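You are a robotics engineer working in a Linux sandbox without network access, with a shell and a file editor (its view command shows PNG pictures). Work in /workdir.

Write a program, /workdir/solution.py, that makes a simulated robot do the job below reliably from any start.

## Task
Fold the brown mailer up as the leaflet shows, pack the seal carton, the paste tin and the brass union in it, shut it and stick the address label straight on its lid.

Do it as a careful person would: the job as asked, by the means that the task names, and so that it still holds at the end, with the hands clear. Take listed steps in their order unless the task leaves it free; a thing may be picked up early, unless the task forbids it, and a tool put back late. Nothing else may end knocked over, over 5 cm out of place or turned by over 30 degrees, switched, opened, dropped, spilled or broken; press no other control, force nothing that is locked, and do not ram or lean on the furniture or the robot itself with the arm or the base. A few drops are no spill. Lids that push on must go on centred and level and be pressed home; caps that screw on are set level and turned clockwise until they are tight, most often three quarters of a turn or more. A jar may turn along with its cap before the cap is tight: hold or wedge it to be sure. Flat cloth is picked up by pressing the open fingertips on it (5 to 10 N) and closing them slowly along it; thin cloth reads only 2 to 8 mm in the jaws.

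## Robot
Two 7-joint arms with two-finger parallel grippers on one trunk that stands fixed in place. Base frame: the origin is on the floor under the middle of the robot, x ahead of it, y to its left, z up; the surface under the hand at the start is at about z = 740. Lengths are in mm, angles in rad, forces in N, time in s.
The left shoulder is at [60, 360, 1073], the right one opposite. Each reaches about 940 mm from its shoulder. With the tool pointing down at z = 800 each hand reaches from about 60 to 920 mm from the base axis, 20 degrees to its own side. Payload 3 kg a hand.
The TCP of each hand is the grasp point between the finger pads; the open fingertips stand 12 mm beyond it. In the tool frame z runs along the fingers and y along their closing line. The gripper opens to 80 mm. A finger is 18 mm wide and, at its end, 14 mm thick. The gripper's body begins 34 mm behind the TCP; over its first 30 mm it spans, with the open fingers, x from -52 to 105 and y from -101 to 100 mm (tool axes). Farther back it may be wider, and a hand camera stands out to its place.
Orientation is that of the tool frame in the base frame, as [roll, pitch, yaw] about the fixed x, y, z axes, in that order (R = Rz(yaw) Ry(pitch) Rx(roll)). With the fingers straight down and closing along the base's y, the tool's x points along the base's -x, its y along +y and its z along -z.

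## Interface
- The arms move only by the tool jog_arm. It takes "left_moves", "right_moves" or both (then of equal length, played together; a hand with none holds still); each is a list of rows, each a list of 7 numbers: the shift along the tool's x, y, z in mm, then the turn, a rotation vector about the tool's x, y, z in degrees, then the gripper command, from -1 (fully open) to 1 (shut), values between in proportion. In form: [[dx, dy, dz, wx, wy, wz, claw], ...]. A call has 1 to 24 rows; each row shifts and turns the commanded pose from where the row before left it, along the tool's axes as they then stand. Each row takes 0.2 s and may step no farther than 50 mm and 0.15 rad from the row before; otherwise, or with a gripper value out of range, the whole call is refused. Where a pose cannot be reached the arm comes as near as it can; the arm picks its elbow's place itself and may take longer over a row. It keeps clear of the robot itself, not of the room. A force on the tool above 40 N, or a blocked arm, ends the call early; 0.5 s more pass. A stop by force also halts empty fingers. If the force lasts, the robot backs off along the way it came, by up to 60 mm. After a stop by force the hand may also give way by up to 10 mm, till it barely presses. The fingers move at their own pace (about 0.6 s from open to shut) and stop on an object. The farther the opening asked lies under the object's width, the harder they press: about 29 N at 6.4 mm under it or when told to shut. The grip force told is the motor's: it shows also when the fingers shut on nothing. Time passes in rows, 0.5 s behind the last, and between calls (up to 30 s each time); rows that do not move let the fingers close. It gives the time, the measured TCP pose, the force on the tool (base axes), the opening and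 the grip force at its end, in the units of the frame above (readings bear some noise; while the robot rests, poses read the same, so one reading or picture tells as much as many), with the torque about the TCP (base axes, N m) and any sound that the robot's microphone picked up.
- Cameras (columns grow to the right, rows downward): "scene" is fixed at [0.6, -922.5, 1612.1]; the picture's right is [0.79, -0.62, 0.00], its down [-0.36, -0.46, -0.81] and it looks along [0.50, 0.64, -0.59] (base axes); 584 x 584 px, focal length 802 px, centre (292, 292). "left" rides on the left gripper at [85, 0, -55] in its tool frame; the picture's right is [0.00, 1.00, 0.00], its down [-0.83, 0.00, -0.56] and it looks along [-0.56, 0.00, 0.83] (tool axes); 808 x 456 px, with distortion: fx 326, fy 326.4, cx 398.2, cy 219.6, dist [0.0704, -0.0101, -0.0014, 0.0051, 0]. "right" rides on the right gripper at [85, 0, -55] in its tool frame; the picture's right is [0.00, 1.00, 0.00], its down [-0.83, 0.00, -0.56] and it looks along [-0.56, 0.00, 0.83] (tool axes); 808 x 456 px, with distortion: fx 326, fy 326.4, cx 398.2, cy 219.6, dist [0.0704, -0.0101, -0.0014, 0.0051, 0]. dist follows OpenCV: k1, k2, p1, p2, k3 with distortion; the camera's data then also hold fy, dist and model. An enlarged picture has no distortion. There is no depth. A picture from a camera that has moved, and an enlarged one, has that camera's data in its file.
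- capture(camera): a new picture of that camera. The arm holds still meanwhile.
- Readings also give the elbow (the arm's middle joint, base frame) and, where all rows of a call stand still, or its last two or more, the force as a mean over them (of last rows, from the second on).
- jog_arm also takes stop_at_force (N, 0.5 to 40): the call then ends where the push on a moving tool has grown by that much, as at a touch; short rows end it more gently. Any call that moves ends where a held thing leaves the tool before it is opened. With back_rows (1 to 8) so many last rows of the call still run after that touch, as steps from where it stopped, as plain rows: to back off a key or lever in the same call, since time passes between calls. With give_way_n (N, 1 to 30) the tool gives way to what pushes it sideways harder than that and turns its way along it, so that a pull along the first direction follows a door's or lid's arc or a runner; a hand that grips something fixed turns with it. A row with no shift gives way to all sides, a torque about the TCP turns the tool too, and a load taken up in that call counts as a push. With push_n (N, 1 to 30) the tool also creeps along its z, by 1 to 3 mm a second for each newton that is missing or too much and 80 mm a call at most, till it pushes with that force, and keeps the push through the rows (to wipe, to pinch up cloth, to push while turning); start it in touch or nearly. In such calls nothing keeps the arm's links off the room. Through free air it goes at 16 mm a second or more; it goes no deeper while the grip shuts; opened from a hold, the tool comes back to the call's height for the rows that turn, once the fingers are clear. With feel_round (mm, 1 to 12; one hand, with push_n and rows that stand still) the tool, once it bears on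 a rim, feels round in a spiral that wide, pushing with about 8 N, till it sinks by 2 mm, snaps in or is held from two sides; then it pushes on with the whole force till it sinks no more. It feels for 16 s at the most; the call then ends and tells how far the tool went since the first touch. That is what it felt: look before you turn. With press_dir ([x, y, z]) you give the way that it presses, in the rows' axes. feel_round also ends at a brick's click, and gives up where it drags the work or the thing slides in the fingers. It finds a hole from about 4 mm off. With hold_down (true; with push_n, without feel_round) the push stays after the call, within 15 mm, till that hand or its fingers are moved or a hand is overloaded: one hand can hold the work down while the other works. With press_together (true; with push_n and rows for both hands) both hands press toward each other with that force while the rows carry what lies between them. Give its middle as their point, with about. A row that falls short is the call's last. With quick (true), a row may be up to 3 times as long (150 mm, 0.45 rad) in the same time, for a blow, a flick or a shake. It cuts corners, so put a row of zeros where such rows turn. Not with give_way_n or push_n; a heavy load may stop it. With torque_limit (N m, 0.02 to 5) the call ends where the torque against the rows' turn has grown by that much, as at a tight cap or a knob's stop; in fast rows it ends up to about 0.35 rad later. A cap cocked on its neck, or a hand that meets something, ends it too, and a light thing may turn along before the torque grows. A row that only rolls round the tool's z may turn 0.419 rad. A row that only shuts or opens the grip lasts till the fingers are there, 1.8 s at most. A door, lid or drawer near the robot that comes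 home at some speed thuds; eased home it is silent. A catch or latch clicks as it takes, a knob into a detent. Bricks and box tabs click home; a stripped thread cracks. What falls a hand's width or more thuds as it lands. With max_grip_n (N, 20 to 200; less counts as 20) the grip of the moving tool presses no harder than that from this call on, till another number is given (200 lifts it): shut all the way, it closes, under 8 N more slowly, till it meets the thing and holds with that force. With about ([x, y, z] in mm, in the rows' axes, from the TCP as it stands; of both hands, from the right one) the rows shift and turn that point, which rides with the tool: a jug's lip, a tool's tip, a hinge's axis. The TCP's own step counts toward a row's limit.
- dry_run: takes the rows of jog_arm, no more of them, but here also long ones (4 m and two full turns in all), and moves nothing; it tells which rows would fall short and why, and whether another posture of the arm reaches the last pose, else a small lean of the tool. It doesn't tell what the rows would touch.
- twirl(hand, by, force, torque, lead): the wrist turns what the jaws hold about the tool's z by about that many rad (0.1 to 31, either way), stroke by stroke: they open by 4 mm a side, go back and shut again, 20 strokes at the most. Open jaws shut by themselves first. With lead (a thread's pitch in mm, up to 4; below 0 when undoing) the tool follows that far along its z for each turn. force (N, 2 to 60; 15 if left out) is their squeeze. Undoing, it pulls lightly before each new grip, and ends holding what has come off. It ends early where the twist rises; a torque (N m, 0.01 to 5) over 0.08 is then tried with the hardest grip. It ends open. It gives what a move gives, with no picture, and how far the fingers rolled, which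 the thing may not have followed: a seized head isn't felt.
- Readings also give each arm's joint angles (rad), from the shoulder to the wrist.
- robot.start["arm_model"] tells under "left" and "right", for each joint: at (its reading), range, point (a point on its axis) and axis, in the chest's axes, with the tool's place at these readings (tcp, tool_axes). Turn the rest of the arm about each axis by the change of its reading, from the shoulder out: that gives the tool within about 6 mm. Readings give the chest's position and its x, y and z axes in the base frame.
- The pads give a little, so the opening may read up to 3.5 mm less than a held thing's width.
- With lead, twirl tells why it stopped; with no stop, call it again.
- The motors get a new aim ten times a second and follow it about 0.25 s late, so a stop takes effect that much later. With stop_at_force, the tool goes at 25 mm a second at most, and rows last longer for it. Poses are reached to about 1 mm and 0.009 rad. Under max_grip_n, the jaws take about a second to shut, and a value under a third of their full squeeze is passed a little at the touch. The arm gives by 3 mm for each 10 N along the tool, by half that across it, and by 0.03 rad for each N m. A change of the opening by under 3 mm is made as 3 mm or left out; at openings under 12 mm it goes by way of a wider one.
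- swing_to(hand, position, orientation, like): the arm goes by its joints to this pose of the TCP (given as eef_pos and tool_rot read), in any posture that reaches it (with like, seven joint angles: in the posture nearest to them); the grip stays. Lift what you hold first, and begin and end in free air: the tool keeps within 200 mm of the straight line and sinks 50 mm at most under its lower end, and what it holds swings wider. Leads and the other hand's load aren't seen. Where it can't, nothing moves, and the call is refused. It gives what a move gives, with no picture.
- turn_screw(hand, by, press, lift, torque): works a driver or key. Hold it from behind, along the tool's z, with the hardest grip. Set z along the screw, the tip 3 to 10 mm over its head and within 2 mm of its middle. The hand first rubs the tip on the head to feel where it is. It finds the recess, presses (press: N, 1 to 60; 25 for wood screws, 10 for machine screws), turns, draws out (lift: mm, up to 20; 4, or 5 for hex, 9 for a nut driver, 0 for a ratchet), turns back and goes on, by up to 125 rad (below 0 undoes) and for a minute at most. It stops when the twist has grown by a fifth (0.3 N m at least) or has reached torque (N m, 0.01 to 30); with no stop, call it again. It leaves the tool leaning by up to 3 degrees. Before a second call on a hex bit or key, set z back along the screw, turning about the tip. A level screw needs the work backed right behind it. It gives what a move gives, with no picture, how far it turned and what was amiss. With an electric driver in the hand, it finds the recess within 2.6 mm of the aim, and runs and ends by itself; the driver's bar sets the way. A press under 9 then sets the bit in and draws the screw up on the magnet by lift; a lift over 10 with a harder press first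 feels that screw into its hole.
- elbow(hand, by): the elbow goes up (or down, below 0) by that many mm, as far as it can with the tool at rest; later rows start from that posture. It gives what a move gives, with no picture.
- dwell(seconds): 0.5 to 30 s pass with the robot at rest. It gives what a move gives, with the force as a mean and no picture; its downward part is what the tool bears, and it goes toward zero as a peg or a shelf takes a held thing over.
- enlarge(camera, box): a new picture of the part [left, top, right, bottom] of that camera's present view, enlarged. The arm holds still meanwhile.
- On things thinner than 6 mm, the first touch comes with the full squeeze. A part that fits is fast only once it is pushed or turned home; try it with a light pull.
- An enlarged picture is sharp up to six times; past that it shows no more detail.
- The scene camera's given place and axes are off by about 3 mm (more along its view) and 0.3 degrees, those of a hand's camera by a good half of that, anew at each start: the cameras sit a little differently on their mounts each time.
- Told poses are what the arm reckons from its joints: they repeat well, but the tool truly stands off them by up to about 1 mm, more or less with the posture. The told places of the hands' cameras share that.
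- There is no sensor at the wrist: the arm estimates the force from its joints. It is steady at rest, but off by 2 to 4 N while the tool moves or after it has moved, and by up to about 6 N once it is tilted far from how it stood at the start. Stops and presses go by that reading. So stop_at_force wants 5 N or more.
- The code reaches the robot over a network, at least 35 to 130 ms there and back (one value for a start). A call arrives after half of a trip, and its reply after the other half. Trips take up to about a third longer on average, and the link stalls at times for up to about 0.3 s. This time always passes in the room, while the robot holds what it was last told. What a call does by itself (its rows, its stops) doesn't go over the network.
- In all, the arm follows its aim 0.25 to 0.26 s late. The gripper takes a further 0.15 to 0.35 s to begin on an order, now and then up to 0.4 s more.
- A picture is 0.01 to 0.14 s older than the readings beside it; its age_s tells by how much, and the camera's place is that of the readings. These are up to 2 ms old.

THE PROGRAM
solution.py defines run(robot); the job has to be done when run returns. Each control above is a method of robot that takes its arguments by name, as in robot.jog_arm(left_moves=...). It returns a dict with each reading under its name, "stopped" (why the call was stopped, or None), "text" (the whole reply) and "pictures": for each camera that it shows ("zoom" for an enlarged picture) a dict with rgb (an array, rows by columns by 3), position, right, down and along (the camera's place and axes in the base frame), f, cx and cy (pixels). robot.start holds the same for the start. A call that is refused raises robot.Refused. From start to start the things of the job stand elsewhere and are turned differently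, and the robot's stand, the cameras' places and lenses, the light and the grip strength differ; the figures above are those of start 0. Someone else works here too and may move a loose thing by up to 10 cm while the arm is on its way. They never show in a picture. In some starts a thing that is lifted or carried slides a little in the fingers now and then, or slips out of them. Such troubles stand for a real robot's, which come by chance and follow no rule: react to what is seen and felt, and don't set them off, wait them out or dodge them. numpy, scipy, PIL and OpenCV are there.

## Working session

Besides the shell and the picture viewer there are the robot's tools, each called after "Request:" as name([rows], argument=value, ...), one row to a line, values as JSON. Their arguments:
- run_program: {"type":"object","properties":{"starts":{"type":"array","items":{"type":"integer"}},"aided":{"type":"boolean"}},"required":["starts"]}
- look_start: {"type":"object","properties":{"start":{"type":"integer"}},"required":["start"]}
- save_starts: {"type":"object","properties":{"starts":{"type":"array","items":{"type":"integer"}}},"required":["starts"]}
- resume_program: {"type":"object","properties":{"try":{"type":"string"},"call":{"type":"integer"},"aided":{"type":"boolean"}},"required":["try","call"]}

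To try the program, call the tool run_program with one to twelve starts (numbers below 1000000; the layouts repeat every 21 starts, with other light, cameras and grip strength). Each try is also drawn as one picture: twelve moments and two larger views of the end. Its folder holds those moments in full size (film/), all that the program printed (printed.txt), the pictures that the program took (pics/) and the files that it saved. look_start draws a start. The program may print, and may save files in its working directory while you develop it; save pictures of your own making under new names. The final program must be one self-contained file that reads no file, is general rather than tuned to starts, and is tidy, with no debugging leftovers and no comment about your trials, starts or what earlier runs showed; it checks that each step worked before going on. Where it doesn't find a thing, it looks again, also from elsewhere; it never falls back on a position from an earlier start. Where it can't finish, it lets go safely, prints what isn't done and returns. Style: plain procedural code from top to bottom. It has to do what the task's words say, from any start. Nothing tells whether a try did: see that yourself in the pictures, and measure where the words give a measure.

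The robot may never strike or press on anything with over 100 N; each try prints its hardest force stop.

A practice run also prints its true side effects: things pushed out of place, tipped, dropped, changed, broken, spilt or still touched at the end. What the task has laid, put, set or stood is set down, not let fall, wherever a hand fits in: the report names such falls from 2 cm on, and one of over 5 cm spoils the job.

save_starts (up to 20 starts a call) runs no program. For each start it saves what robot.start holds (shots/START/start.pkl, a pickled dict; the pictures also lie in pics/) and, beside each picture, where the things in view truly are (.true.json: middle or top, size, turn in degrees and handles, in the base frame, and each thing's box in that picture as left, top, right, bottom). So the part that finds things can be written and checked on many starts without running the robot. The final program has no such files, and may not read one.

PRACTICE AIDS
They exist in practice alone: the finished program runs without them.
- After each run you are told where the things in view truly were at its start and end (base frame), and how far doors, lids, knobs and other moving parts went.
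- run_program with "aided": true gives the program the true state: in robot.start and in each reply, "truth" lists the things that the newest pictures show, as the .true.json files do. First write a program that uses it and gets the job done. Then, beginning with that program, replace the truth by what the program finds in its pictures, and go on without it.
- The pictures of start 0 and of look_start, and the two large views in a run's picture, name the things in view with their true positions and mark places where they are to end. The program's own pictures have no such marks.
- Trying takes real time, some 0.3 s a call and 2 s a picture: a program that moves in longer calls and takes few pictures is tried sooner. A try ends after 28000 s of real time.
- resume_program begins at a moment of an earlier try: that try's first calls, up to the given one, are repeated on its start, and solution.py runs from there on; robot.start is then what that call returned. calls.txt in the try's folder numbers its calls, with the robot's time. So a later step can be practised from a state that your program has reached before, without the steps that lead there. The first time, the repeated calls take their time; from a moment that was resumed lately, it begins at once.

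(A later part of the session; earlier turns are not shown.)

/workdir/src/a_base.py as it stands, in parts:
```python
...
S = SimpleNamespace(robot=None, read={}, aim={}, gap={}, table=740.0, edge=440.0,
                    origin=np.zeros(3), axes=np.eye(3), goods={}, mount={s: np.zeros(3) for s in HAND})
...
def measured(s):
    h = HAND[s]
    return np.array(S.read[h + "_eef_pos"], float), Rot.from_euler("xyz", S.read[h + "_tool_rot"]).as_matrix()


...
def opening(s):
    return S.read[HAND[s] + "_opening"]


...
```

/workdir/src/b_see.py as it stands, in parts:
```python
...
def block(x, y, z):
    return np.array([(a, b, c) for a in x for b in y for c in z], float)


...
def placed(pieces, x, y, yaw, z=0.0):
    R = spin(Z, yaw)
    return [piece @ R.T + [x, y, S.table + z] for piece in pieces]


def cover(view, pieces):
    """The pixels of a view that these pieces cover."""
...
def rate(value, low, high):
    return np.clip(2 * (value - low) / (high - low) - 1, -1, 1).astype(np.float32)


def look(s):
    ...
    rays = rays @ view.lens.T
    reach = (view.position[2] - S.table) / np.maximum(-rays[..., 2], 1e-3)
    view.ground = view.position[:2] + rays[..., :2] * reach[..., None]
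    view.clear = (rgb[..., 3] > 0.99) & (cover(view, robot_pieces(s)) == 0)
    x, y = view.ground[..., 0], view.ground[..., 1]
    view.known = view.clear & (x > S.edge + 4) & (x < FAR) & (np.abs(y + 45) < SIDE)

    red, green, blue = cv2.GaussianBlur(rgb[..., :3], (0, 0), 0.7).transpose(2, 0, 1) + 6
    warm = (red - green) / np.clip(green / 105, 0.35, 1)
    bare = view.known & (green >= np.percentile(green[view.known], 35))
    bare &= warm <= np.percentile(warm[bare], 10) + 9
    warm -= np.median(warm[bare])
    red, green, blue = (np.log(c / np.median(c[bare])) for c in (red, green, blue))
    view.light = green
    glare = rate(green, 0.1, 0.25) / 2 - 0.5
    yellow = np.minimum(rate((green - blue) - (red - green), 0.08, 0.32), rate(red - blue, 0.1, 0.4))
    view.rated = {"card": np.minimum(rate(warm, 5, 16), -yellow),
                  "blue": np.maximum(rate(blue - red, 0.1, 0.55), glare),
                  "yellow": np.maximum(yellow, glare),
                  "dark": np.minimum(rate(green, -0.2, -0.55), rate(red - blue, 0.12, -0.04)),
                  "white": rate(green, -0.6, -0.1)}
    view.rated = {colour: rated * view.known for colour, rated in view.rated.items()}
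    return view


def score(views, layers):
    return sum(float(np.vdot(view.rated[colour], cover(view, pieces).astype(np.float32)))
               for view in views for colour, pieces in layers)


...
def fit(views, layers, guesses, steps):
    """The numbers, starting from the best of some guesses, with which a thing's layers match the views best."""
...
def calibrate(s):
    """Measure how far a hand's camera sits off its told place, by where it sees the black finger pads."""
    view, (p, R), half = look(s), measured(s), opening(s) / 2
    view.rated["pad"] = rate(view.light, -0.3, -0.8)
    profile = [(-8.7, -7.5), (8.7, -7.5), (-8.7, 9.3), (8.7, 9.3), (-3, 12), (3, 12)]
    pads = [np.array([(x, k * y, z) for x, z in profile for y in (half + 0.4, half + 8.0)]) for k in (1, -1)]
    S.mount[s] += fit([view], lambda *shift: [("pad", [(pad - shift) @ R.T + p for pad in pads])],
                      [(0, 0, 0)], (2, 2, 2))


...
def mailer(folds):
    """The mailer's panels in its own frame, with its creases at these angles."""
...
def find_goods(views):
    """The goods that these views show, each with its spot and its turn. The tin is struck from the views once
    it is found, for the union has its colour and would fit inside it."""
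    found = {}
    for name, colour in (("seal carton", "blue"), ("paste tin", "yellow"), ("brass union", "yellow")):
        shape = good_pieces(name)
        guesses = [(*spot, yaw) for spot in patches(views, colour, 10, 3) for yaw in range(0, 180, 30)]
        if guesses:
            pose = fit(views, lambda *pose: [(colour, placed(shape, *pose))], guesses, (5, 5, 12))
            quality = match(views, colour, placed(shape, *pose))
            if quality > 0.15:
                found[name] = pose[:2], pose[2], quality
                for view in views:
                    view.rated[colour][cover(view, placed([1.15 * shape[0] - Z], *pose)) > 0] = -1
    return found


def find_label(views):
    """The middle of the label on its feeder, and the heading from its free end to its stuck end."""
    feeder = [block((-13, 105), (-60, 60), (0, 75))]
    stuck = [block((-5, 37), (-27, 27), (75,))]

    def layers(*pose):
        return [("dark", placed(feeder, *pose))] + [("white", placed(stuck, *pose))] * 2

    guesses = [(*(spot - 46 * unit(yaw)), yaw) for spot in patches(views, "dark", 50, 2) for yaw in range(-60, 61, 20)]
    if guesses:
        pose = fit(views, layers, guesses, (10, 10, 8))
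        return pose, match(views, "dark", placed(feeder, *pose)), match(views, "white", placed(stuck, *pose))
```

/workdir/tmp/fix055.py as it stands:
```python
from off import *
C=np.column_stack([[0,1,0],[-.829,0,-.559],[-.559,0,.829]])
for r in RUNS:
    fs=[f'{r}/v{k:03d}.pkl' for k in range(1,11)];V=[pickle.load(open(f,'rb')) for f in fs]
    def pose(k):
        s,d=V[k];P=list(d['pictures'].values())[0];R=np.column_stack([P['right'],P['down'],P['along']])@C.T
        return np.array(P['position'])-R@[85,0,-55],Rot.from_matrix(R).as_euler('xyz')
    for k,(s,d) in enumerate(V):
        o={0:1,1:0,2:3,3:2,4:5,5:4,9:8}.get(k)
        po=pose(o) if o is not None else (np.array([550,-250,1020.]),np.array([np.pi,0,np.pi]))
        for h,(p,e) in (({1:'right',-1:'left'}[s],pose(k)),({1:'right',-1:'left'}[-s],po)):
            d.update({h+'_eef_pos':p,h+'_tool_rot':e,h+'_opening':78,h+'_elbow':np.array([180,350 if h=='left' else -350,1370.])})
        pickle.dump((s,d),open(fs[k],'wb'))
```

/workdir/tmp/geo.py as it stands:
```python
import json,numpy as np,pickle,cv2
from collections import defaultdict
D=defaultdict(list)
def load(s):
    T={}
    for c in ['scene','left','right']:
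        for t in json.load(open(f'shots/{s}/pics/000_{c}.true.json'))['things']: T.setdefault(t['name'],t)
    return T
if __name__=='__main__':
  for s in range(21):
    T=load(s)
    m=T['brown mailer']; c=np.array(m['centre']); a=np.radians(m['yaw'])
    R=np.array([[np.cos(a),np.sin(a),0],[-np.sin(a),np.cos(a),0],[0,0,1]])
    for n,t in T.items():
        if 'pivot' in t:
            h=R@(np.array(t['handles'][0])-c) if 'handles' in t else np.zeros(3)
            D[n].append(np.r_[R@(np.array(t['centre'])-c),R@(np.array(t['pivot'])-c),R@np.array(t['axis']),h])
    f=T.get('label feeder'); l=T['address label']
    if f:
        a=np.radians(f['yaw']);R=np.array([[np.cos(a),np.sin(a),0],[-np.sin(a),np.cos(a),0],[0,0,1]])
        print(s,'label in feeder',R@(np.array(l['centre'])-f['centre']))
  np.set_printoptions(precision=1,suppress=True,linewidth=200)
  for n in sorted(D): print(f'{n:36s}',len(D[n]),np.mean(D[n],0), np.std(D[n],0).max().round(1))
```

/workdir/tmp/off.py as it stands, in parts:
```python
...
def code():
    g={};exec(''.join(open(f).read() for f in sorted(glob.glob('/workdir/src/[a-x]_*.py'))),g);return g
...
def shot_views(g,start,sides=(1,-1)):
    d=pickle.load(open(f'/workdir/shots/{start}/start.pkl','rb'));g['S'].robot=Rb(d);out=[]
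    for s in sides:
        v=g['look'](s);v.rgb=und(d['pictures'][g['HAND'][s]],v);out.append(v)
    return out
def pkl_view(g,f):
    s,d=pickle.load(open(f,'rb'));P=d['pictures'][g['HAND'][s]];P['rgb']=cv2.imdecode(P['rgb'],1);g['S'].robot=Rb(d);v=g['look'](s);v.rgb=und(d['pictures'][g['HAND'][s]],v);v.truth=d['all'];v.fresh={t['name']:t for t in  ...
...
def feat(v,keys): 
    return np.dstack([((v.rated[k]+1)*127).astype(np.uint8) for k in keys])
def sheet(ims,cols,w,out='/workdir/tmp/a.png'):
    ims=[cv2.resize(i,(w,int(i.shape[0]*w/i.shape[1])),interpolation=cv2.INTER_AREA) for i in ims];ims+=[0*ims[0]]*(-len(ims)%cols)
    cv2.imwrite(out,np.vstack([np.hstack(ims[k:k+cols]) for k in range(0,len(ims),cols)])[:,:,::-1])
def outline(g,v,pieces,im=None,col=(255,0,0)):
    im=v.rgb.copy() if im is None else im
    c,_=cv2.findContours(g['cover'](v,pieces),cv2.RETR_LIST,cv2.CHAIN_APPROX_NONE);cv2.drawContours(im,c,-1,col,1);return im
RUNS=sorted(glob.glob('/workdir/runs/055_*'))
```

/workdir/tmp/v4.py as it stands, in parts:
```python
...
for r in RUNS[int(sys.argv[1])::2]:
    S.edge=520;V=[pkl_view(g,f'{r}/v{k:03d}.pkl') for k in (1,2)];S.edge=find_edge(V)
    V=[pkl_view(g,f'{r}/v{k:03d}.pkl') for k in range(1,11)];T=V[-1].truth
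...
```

```bash
cd /workdir/tmp; cat > v7.py <<'E'
from off import *
from geo import load
import os; os.chdir('/workdir')
np.set_printoptions(precision=1,suppress=True,linewidth=200)
g=code();S=g['S'];globals().update({k:v for k,v in g.items() if not k.startswith('__')})
A=[];M=[]
for st in range(24):
    if st%21 in(7,20,17,6): continue
    S.edge=428;m=load(st)['brown mailer'];tp=np.array([*m['centre'][:2],m['yaw']]);flat=mailer({});L=lambda *p:[('card',placed(flat,*p))]
    for s in(1,-1):
        S.mount[s]=np.zeros(3);v=shot_views(g,st,(s,))[0];p,R=measured(s);calibrate(s)
        if st<3: print(R.T@(v.position-p),(R.T@v.lens).ravel()*100,v.focal,v.centre,opening(s))
        if (cover(v,placed(flat,*tp))&v.known).sum()>15000: M.append((v,R,S.mount[s].copy(),tp))
ms=np.array([m[2] for m in M]);print(len(M),ms.mean(0),ms.std(0),np.linalg.eigh(np.cov(ms.T)))
for v,R,mo,tp in M:
    e0=fit([v],L,[tp],(4,4,2))-tp;v.position=v.position+R@(mo-ms.mean(0));e1=fit([v],L,[tp],(4,4,2))-tp;A.append(np.r_[e0,e1])
print(np.mean(A,0),np.std(A,0),np.abs(A).max(0))
E
python3 v7.py
```

```text
[ 85.5   0.5 -55.3] [ -0.1 -82.8 -56.1 100.   -0.1  -0.   -0.  -56.1  82.8] [326.  326.4] [397.7 219.1] 80.0
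[ 84.3  -0.4 -55.7] [ -0.2 -82.8 -56.1 100.   -0.2  -0.   -0.1 -56.1  82.8] [326.  326.4] [397.7 219.1] 80.0
[ 85.    0.3 -55.4] [  0.2 -82.7 -56.3 100.    0.1   0.2  -0.1 -56.3  82.7] [326.  326.4] [397.7 219.1] 80.0
[ 84.9  -1.  -55.3] [  0.2 -82.6 -56.3 100.    0.1   0.1  -0.  -56.3  82.6] [326.  326.4] [397.7 219.1] 80.0
[ 84.8   0.4 -55.4] [ -0.1 -82.8 -56.1 100.   -0.1  -0.1   0.1 -56.1  82.8] [326.  326.4] [397.7 219.1] 80.1
[ 84.9  -0.6 -55.6] [ -0.  -82.8 -56.  100.    0.   -0.1   0.1 -56.   82.8] [326.  326.4] [397.7 219.1] 80.1
40 [-1.4 -0.2 -1.1] [1.7 1.2 2.1] EighResult(eigenvalues=array([1.3, 1.6, 6.1]), eigenvectors=array([[-0.6,  0.6, -0.6],
       [ 0.7,  0.7,  0. ],
       [-0.4,  0.4,  0.8]]))
[-0.1 -0.4  0.1 -0.1 -0.5  0. ] [2.1 2.4 0.4 1.5 1.4 0.4] [4.1 4.6 0.9 3.6 2.6 0.9]
```

```bash
cd /workdir/tmp; cat > v8.py <<'E'
from off import *
from geo import load
import os; os.chdir('/workdir')
np.set_printoptions(precision=1,suppress=True,linewidth=200)
g=code();S=g['S'];globals().update({k:v for k,v in g.items() if not k.startswith('__')})
M=[];flat=mailer({});L=lambda *p:[('card',placed(flat,*p))]
for st in range(24):
    if st%21 in(7,20,17,6): continue
    S.edge=428;m=load(st)['brown mailer'];tp=np.array([*m['centre'][:2],m['yaw']])
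    for s in(1,-1):
        v=shot_views(g,st,(s,))[0];p,R=measured(s);v.rated['pad']=rate(v.light,-.3,-.8)
        Cn=np.column_stack([[0,1,0],[-.8275,0,-.5615],[-.5615,0,.8275]]);R=v.lens@Cn.T;p=v.position-R@[85,0,-55]
        if (cover(v,placed(flat,*tp))&v.known).sum()>15000: M.append((v,p,R,tp,opening(s)/2))
def pads(d,half):
    x0,x1,z0,z1,y0,y1,nose=d;prof=[(x0,z0),(x1,z0),(x0,z1),(x1,z1),(-3,nose),(3,nose)]
    return [np.array([(x,k*y,z) for x,z in prof for y in(half+y0,half+y1)]) for k in(1,-1)]
lay=lambda d,m,sh:[('pad',[(q-sh)@m[2].T+m[1] for q in pads(d,m[4])])]
d=np.array([-8.7,8.7,-7.5,9.3,.4,8,12])
for it in range(3):
    sh=np.array([fit([m[0]],lambda *x:lay(d,m,x),[(0,0,0)],(2,2,2)) for m in M]);print(d,sh.mean(0),sh.std(0));sh-=sh.mean(0)
    d=minimize(lambda d:-sum(score([m[0]],lay(d,m,x)) for m,x in zip(M,sh)),d,method='Nelder-Mead',options=dict(initial_simplex=np.vstack([d,d+np.eye(7)]),maxfev=300)).x
A=[]
for (v,p,R,tp,h),x in zip(M,sh):
    e0=fit([v],L,[tp],(4,4,2))-tp;v.position=v.position+R@x;e1=fit([v],L,[tp],(4,4,2))-tp;A.append(np.r_[e0,e1])
print(d,np.mean(A,0),np.std(A,0),np.abs(A).max(0))
E
python3 v8.py
```

```text
[-8.7  8.7 -7.5  9.3  0.4  8.  12. ] [-1.4 -0.2 -1.5] [1.7 1.1 2.1]
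[-7.7 10.  -5.2  8.7 -0.1  8.6 11.5] [-0.1 -0.1 -0.1] [1.5 1.1 2.1]
[-8.1 10.  -5.1  8.7  0.   8.7 12.1] [ 0.  -0.1  0. ] [1.5 1.1 2.1]
[-8.2 10.  -5.   8.7  0.1  8.7 12.2] [-0.1 -0.4  0.1 -0.1 -0.6  0. ] [2.1 2.4 0.4 1.6 1.5 0.4] [4.1 4.6 0.9 2.8 3.3 0.9]
```

```bash
cd /workdir; python3 - <<'E'
s=open('src/b_see.py').read()
s=s.replace("profile = [(-8.7, -7.5), (8.7, -7.5), (-8.7, 9.3), (8.7, 9.3), (-3, 12), (3, 12)]","profile = [(-8.2, -5), (10, -5), (-8.2, 8.7), (10, 8.7), (-3, 12.2), (3, 12.2)]").replace("(half + 0.4, half + 8.0)","(half, half + 8.7)")
open('src/b_see.py','w').write(s)
E
cd tmp; rm -f a.png; cat > v9.py <<'E'
from off import *
g=code();S=g['S'];globals().update({k:v for k,v in g.items() if not k.startswith('__')});ims=[]
def crop(v,im,c):
    q=(np.array(c)-v.position)@v.lens;u=q[:2]/q[2]*v.focal+v.centre;h=45*326/q[2]
    M=np.array([[50/h,0,50-u[0]*50/h],[0,50/h,50-u[1]*50/h]]);return cv2.warpAffine(im,M,(100,100))
for r in RUNS:
    S.edge=480 if r[-2:] in('28','38') else 428
    for n,h in(('paste tin',8),('brass union',9)):
        for k in(1,2,4,h):
            v=pkl_view(g,f'{r}/v{k:03d}.pkl');c=v.truth[n]['centre'];ims+=[crop(v,v.rgb,c),crop(v,feat(v,['yellow']*3),c)]
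sheet(ims,16,100)
E
python3 v9.py
```

```text
(no output)
```

View /workdir/tmp/a.png

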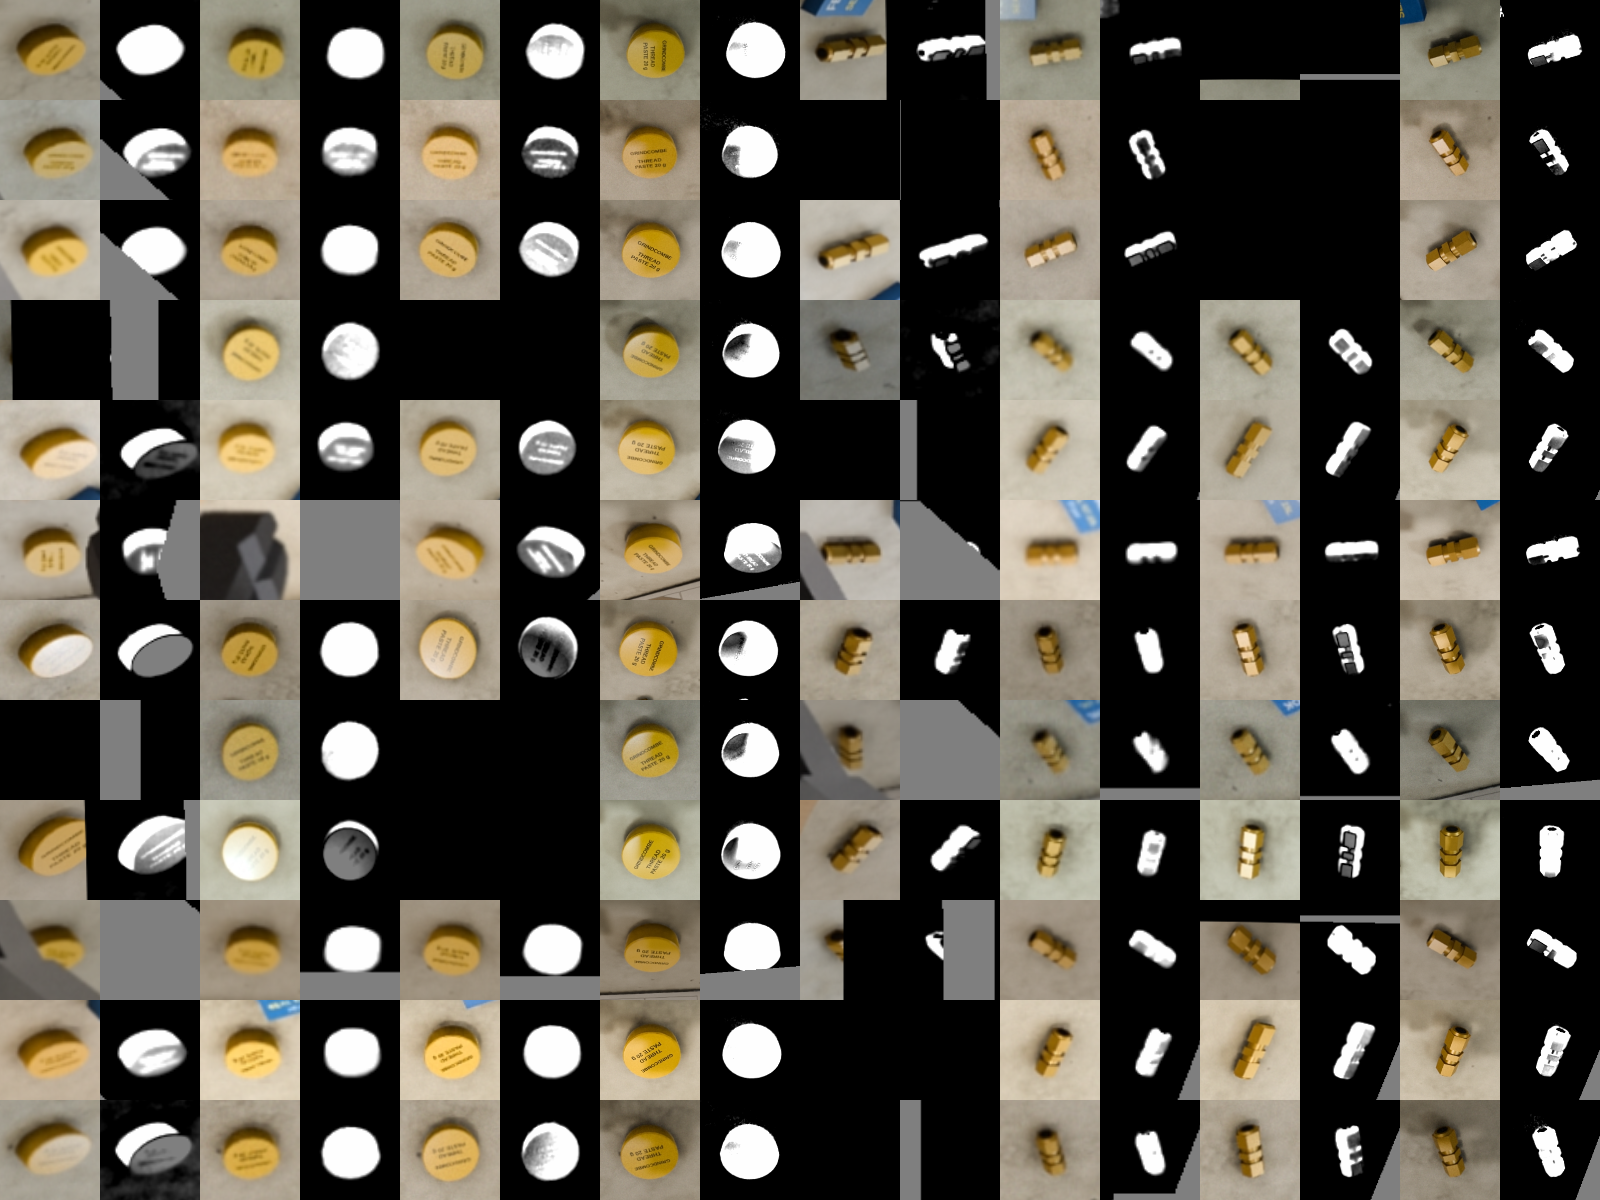

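```bash
cd /workdir; python3 - <<'E'
s=open('src/b_see.py').read()
a=s.index("    warm = (red - green)");b=s.index("    view.rated = {colour")
s=s[:a]+'''    warm, gold = np.array([red - green, green - blue]) / np.clip(green / 105, 0.35, 1)
    bare = view.known & (green >= np.percentile(green[view.known], 35))
    bare &= (warm <= np.percentile(warm[bare], 10) + 9)
    warm, gold = warm - np.median(warm[bare]), gold - np.median(gold[bare])
    view.light = np.log(green / np.median(green[bare]))
    card, yellow, glare = rate(warm, 5, 16), rate(gold, 24, 52), rate(view.light, 0.08, 0.2)
    view.rated = {"card": np.minimum(card, -yellow),
                  "blue": np.maximum(rate(-warm - gold, 15, 55), glare / 2 - 0.5),
                  "yellow": np.maximum(yellow, np.maximum(card, glare) * 0.45 - 0.55),
                  "dark": np.minimum(rate(view.light, -0.2, -0.55), -rate(np.abs(warm + gold + 25), 25, 50)),
                  "white": rate(view.light, -0.6, -0.1)}
'''+s[b:]
open('src/b_see.py','w').write(s)
E
cd tmp; sed -i "s/d.update({h+'_eef_pos':p,h+'_tool_rot':e,h+'_opening':78/d.update({h+'_eef_pos':p,h+'_tool_rot':e,h+'_opening':80/; s/-.829,0,-.559\],\[-.559,0,.829/-.8275,0,-.5615],[-.5615,0,.8275/" fix055.py; python3 fix055.py
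sed -i "s/    S.edge=520;V=\[/    S.edge=520\n    for s,k in((1,1),(-1,2)): S.mount[s]=np.zeros(3);pkl_view(g,f'{r}\/v{k:03d}.pkl');calibrate(s)\n    V=[/; s/,'single'.*$/)/" v4.py
(python3 v4.py 0 > o0.txt 2>&1 & python3 v4.py 1 > o1.txt 2>&1; wait); cat o0.txt o1.txt
```

```text
21 edge 428.0 blank [ 1.  -0.9 -0.2] 0.95 0.2s over [0.8 0.4 0.1]
     seal  [ 1.   1.3 -1.9] 0.61 seal  [ 0.3  1.9 -0.6] 0.69 paste [1.4 1.8] 0.74 paste [0.2 2.2] 0.88 brass [-0.7  1.7 -5. ] 0.17 brass [-0.6  1.5 -0.5] 0.61
    label [ 11.1 -22.6  56.4] 0.40 0.82 [-10.   -2.6  -0.3] 0.16 0.98
23 edge 428.0 blank [0.8 0.4 0.3] 0.95 0.2s over [-0.2  0.   0.1]
     seal  [-0.5 -0.2  0.1] 0.90 seal  [ 0.5 -1.1 -0.1] 0.87 paste [0.3 0.2] 0.72 paste [ 1.1 -0.7] 0.91 brass [-0.1 -1.  -3.6] 0.19 brass [ 1.  -1.3 -0.3] 0.64
    label [0.1 0.3 2.6] 0.42 0.97 [-4.4 -1.8 -0.2] 0.05 0.99
28 edge 479.0 blank [-0.1  1.2  0.4] 0.93 0.2s over [-1.3 -0.3  0.6]
     seal  [ 0.5 -0.6 -0.2] 0.81 seal  [-1.4 -1.1  0.3] 0.89 paste [-1.4 -1.4] 0.54 paste [-2.  -1.9] 0.81 brass [-0.9 -1.   0.6] 0.42 brass [-0.2 -1.6 -0.2] 0.54
    label [-6.4  2.6 -0.6] 0.35 0.98 [-5.1  1.8 -0.1] 0.16 0.99
33 edge 428.0 blank [-0.7  0.3 -0.4] 0.95 0.2s over [-0.9  0.4 -0.1]
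     seal  [-0.2  2.8  0.9] 0.80 seal  [-0.5  0.7  0.4] 0.84 paste [-0.5  0.4] 0.27 paste [-0.5  0.2] 0.75 brass [0.5 1.2 2.3] 0.20 brass [0.3 0.5 0.8] 0.55
    label [-3.5 -0.7  6.6] 0.54 0.95 [-5.3 -1.2 -0.4] 0.23 0.97
36 edge 428.0 blank [2.  1.6 0. ] 0.94 0.2s over [ 0.9  0.4 -0.5]
     seal  [1.5 1.4 1.8] 0.82 seal  [1.6 0.3 0.5] 0.92 paste [-1.2  1. ] 0.26 paste [ 0.6 -0.1] 0.86 brass [0.2 0.6 0.1] 0.25 brass [ 1.5 -0.1 -0.1] 0.76
    label [0.5 0.3 3.1] 0.63 0.95 [-5.3 -1.6  0.2] 0.06 0.99
38 edge 479.0 blank [1.2 0.  0.1] 0.96 0.2s over [-0.2 -0.4  0.2]
     seal  [0.2 1.2 0.2] 0.91 seal  [-0.4  0.7  0.3] 0.92 paste [ 1.4 -0.1] 0.77 paste [ 0.3 -0.1] 0.92 brass [0.3 0.5 1.1] 0.64 brass [ 1.   0.3 -0.6] 0.64
    label [-14.1  -2.4   0.1] 0.46 0.98 [-17.5  -2.   -0.4] 0.08 0.99
22 edge 428.0 blank [ 0.8 -0.6 -0.3] 0.96 0.2s over [-0.4 -1.1 -0.3]
     seal  [ 2.6  1.1 -0.8] 0.85 seal  [ 1.4 -0.1 -0.2] 0.92 paste [ 2.4 -0.1] 0.57 paste [ 1.6 -0.2] 0.76 brass NONE brass [ 2.1  0.6 -1. ] 0.29
    label [-1.7  0.4  2.2] 0.28 0.98 [-4.1  1.8 -0. ] 0.15 0.98
27 edge 428.0 blank [-0.3 -1.   0. ] 0.73 0.2s over [-3.2 -0.3  0.2]
     seal  [2.1 0.5 0.2] 0.63 seal  [ 1.6  0.2 -0.2] 0.88 paste [ 0.9 -0. ] 0.83 paste [0.8 0.1] 0.76 brass [0.6 0.3 1.4] 0.29 brass [1.2 1.3 0.1] 0.69
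    label [-2.9 -0.7  1. ] 0.44 0.98 [-4.7 -0.9  0.3] 0.23 0.99
30 edge 428.0 blank [1.5 0.  0.6] 0.95 0.2s over [-1.1 -0.7  0.8]
     seal  [1.8 1.9 0.4] 0.77 seal  [0.3 1.5 0.2] 0.87 paste [2.5 1.2] 0.63 paste [1.6 0.7] 0.77 brass [ 1.2  1.5 -4.6] 0.30 brass [ 0.5  1.5 -0.6] 0.67
    label [ 0.1 -0.8  4.2] 0.36 0.96 [ 92.6 -51.8  40.6] -0.53 0.92
34 edge 428.0 blank [-0.  -2.3  0. ] 0.91 0.2s over [-2.4 -1.1  0.2]
     seal  [ 0.7 -0.5 -0.1] 0.86 seal  [-0.3 -0.3  0.9] 0.87 paste [-0.2 -2.2] 0.85 paste [-0.2 -1.5] 0.76 brass [ 2.1 -0.4  1.5] 0.24 brass [ 0.8 -0.8 -0.2] 0.67
    label [-0.6  0.8  0.3] 0.70 0.98 [-17.4  -0.9  -0.5] 0.15 0.98
37 edge 428.0 blank [-0.2 -0.4  0.2] 0.95 0.2s over [-0.  -0.4  0.1]
     seal  [ 1.3  0.3 -0.9] 0.65 seal  [ 0.7 -0.4 -0.1] 0.86 paste [ 1.7 -0. ] 0.52 paste [ 1.9 -0.9] 0.93 brass [ 0.3 -0.2  1. ] 0.53 brass [ 0.2 -0.  -1.4] 0.55
    label [-2.5  1.7  1.3] 0.30 0.98 [-3.9  1.9  0.1] 0.24 0.99
41 edge 428.0 blank [ 0.4 -0.5 -0.1] 0.96 0.2s over [-0.7  0.1  0.3]
     seal  [1.  1.  1.3] 0.87 seal  [0.1 0.5 0.3] 0.87 paste [0.5 1.4] 0.64 paste [0.4 0.9] 0.90 brass [ 0.5  1.2 -0.4] 0.25 brass [ 0.5  1.4 -0.6] 0.61
    label [ 1.  -0.9  2. ] 0.48 0.95 [-3.6 -1.2 -0.1] 0.18 0.99
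```

```bash
cd /workdir/tmp; rm -f a.png; cat > v10.py <<'E'
from off import *
g=code();S=g['S'];globals().update({k:v for k,v in g.items() if not k.startswith('__')});ims=[]
for r in [RUNS[i] for i in (0,5,7,10)]:
    S.edge=480 if r[-2:] in('28','38') else 428
    S.mount[1]=np.zeros(3);pkl_view(g,f'{r}/v001.pkl');calibrate(1)
    v=pkl_view(g,f'{r}/v010.pkl');f=v.truth['address label'];tp=(*f['centre'][:2],f['yaw']+90)
    im=outline(g,v,placed([block((-13,105),(-60,60),(0,75))],*tp));im=outline(g,v,placed([block((-37,37),(-27,27),(75,))],*tp),im,(0,255,0))
    ims+=[im[100:360,260:540],feat(v,['dark']*3)[100:360,260:540]]
sheet(ims,4,400)
E
python3 v10.py
```

```text
(no output)
```

View /workdir/tmp/a.png

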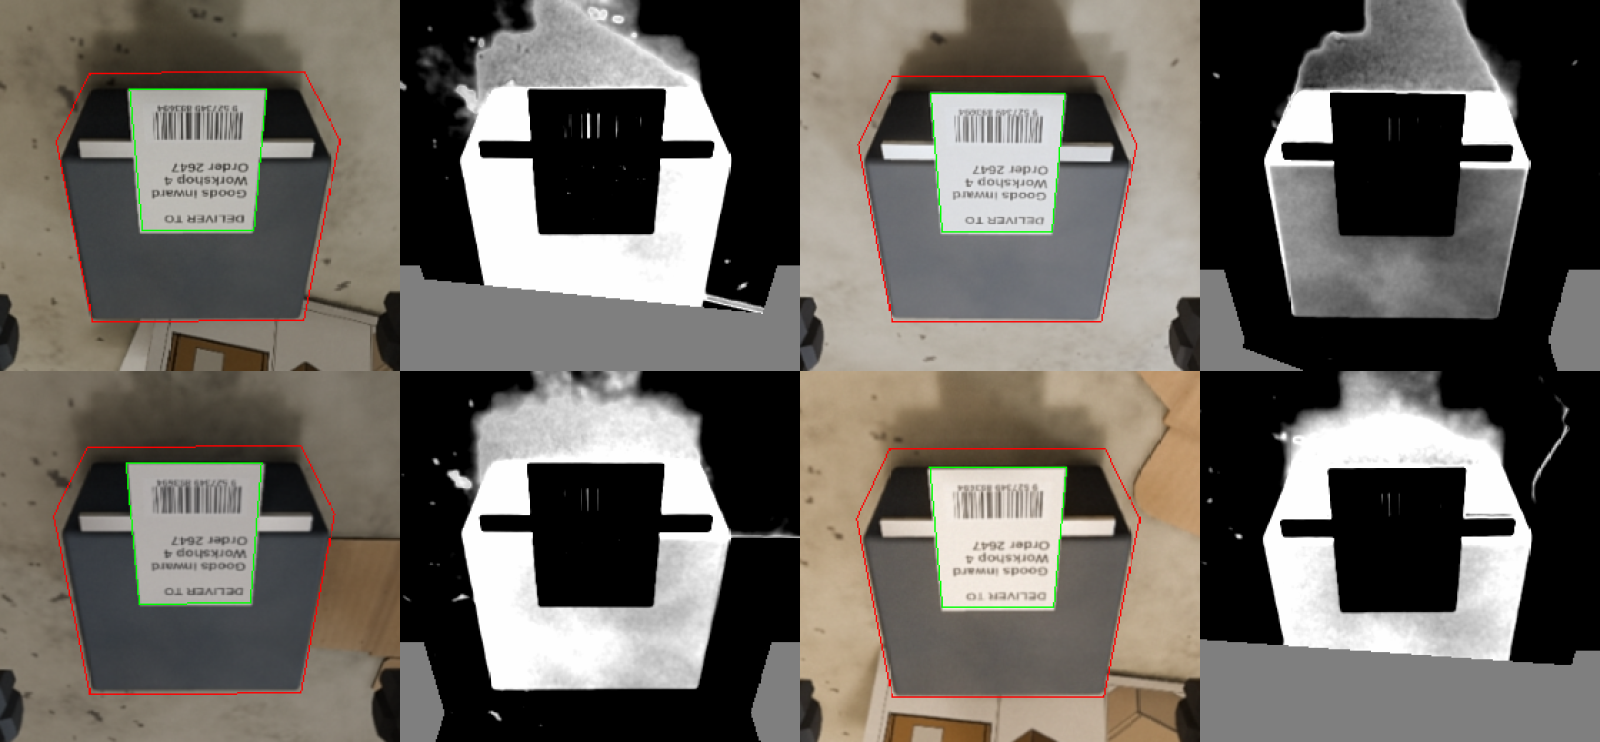

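```bash
cd /workdir; python3 - <<'E'
s=open('src/b_see.py').read()
a=s.index('                  "dark":');b=s.index("    view.rated = {colour")
s=s[:a]+'''                  "dark": np.maximum(rate(view.light, -0.8, -1.3),
                                     np.minimum(rate(view.light, -0.1, -0.3), rate(-warm - gold, 6, 20))),
                  "white": rate(view.light, -0.38, -0.02)}
'''+s[b:]
s=s.replace("block((-13, 105), (-60, 60), (0, 75))","block((-1, 104), (-58, 58), (0, 74))").replace("block((-5, 37), (-27, 27), (75,))","block((-37, 37), (-27, 27), (75,))")
s=s.replace("quality > 0.15","quality > -0.05")
open('src/b_see.py','w').write(s)
E
cd tmp; (python3 v4.py 0 > o0.txt 2>&1 & python3 v4.py 1 > o1.txt 2>&1; wait); cat o0.txt o1.txt | grep -E "label|NONE"
```

```text
    label [ 1.2 -2.4 -0.4] 0.51 0.97 [ 0.8 -0.6 -0.1] 0.20 0.93
    label [-0.  -0.9  1.4] 0.61 0.97 [0.  0.2 0.4] 0.25 0.96
    label [0.4 1.  0.5] 0.42 0.95 [0.2 0.7 0.3] 0.25 0.96
    label [-2.7  1.3  0.3] 0.62 0.93 [-0.4  1.  -0.3] 0.29 0.91
    label [0.1 0.1 0.5] 0.70 0.95 [-0.4  0.7  0.5] 0.25 0.95
    label [0.4 0.2 0.1] 0.54 0.94 [ 1.3 -0.   1. ] 0.11 0.97
    label [0.2 0.3 0.8] 0.34 0.91 [0.3 0.5 0.9] 0.25 0.93
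    label [ 0.8 -0.5  0.3] 0.45 0.96 [ 0.7 -0.3  0.3] 0.25 0.95
    label [ 0.4 -0.5 -0.1] 0.64 0.94 [ 0.3  0.  -0.2] 0.24 0.96
    label [-0.4  0.6 -0.1] 0.74 0.97 [-0.   0.7 -0.2] 0.25 0.97
    label [ 0.2 -0.2  0.5] 0.38 0.93 [0.  0.3 0.2] 0.26 0.95
    label [ 1.2 -1.2  0.6] 0.57 0.91 [0.8 0.  0.2] 0.25 0.98
```

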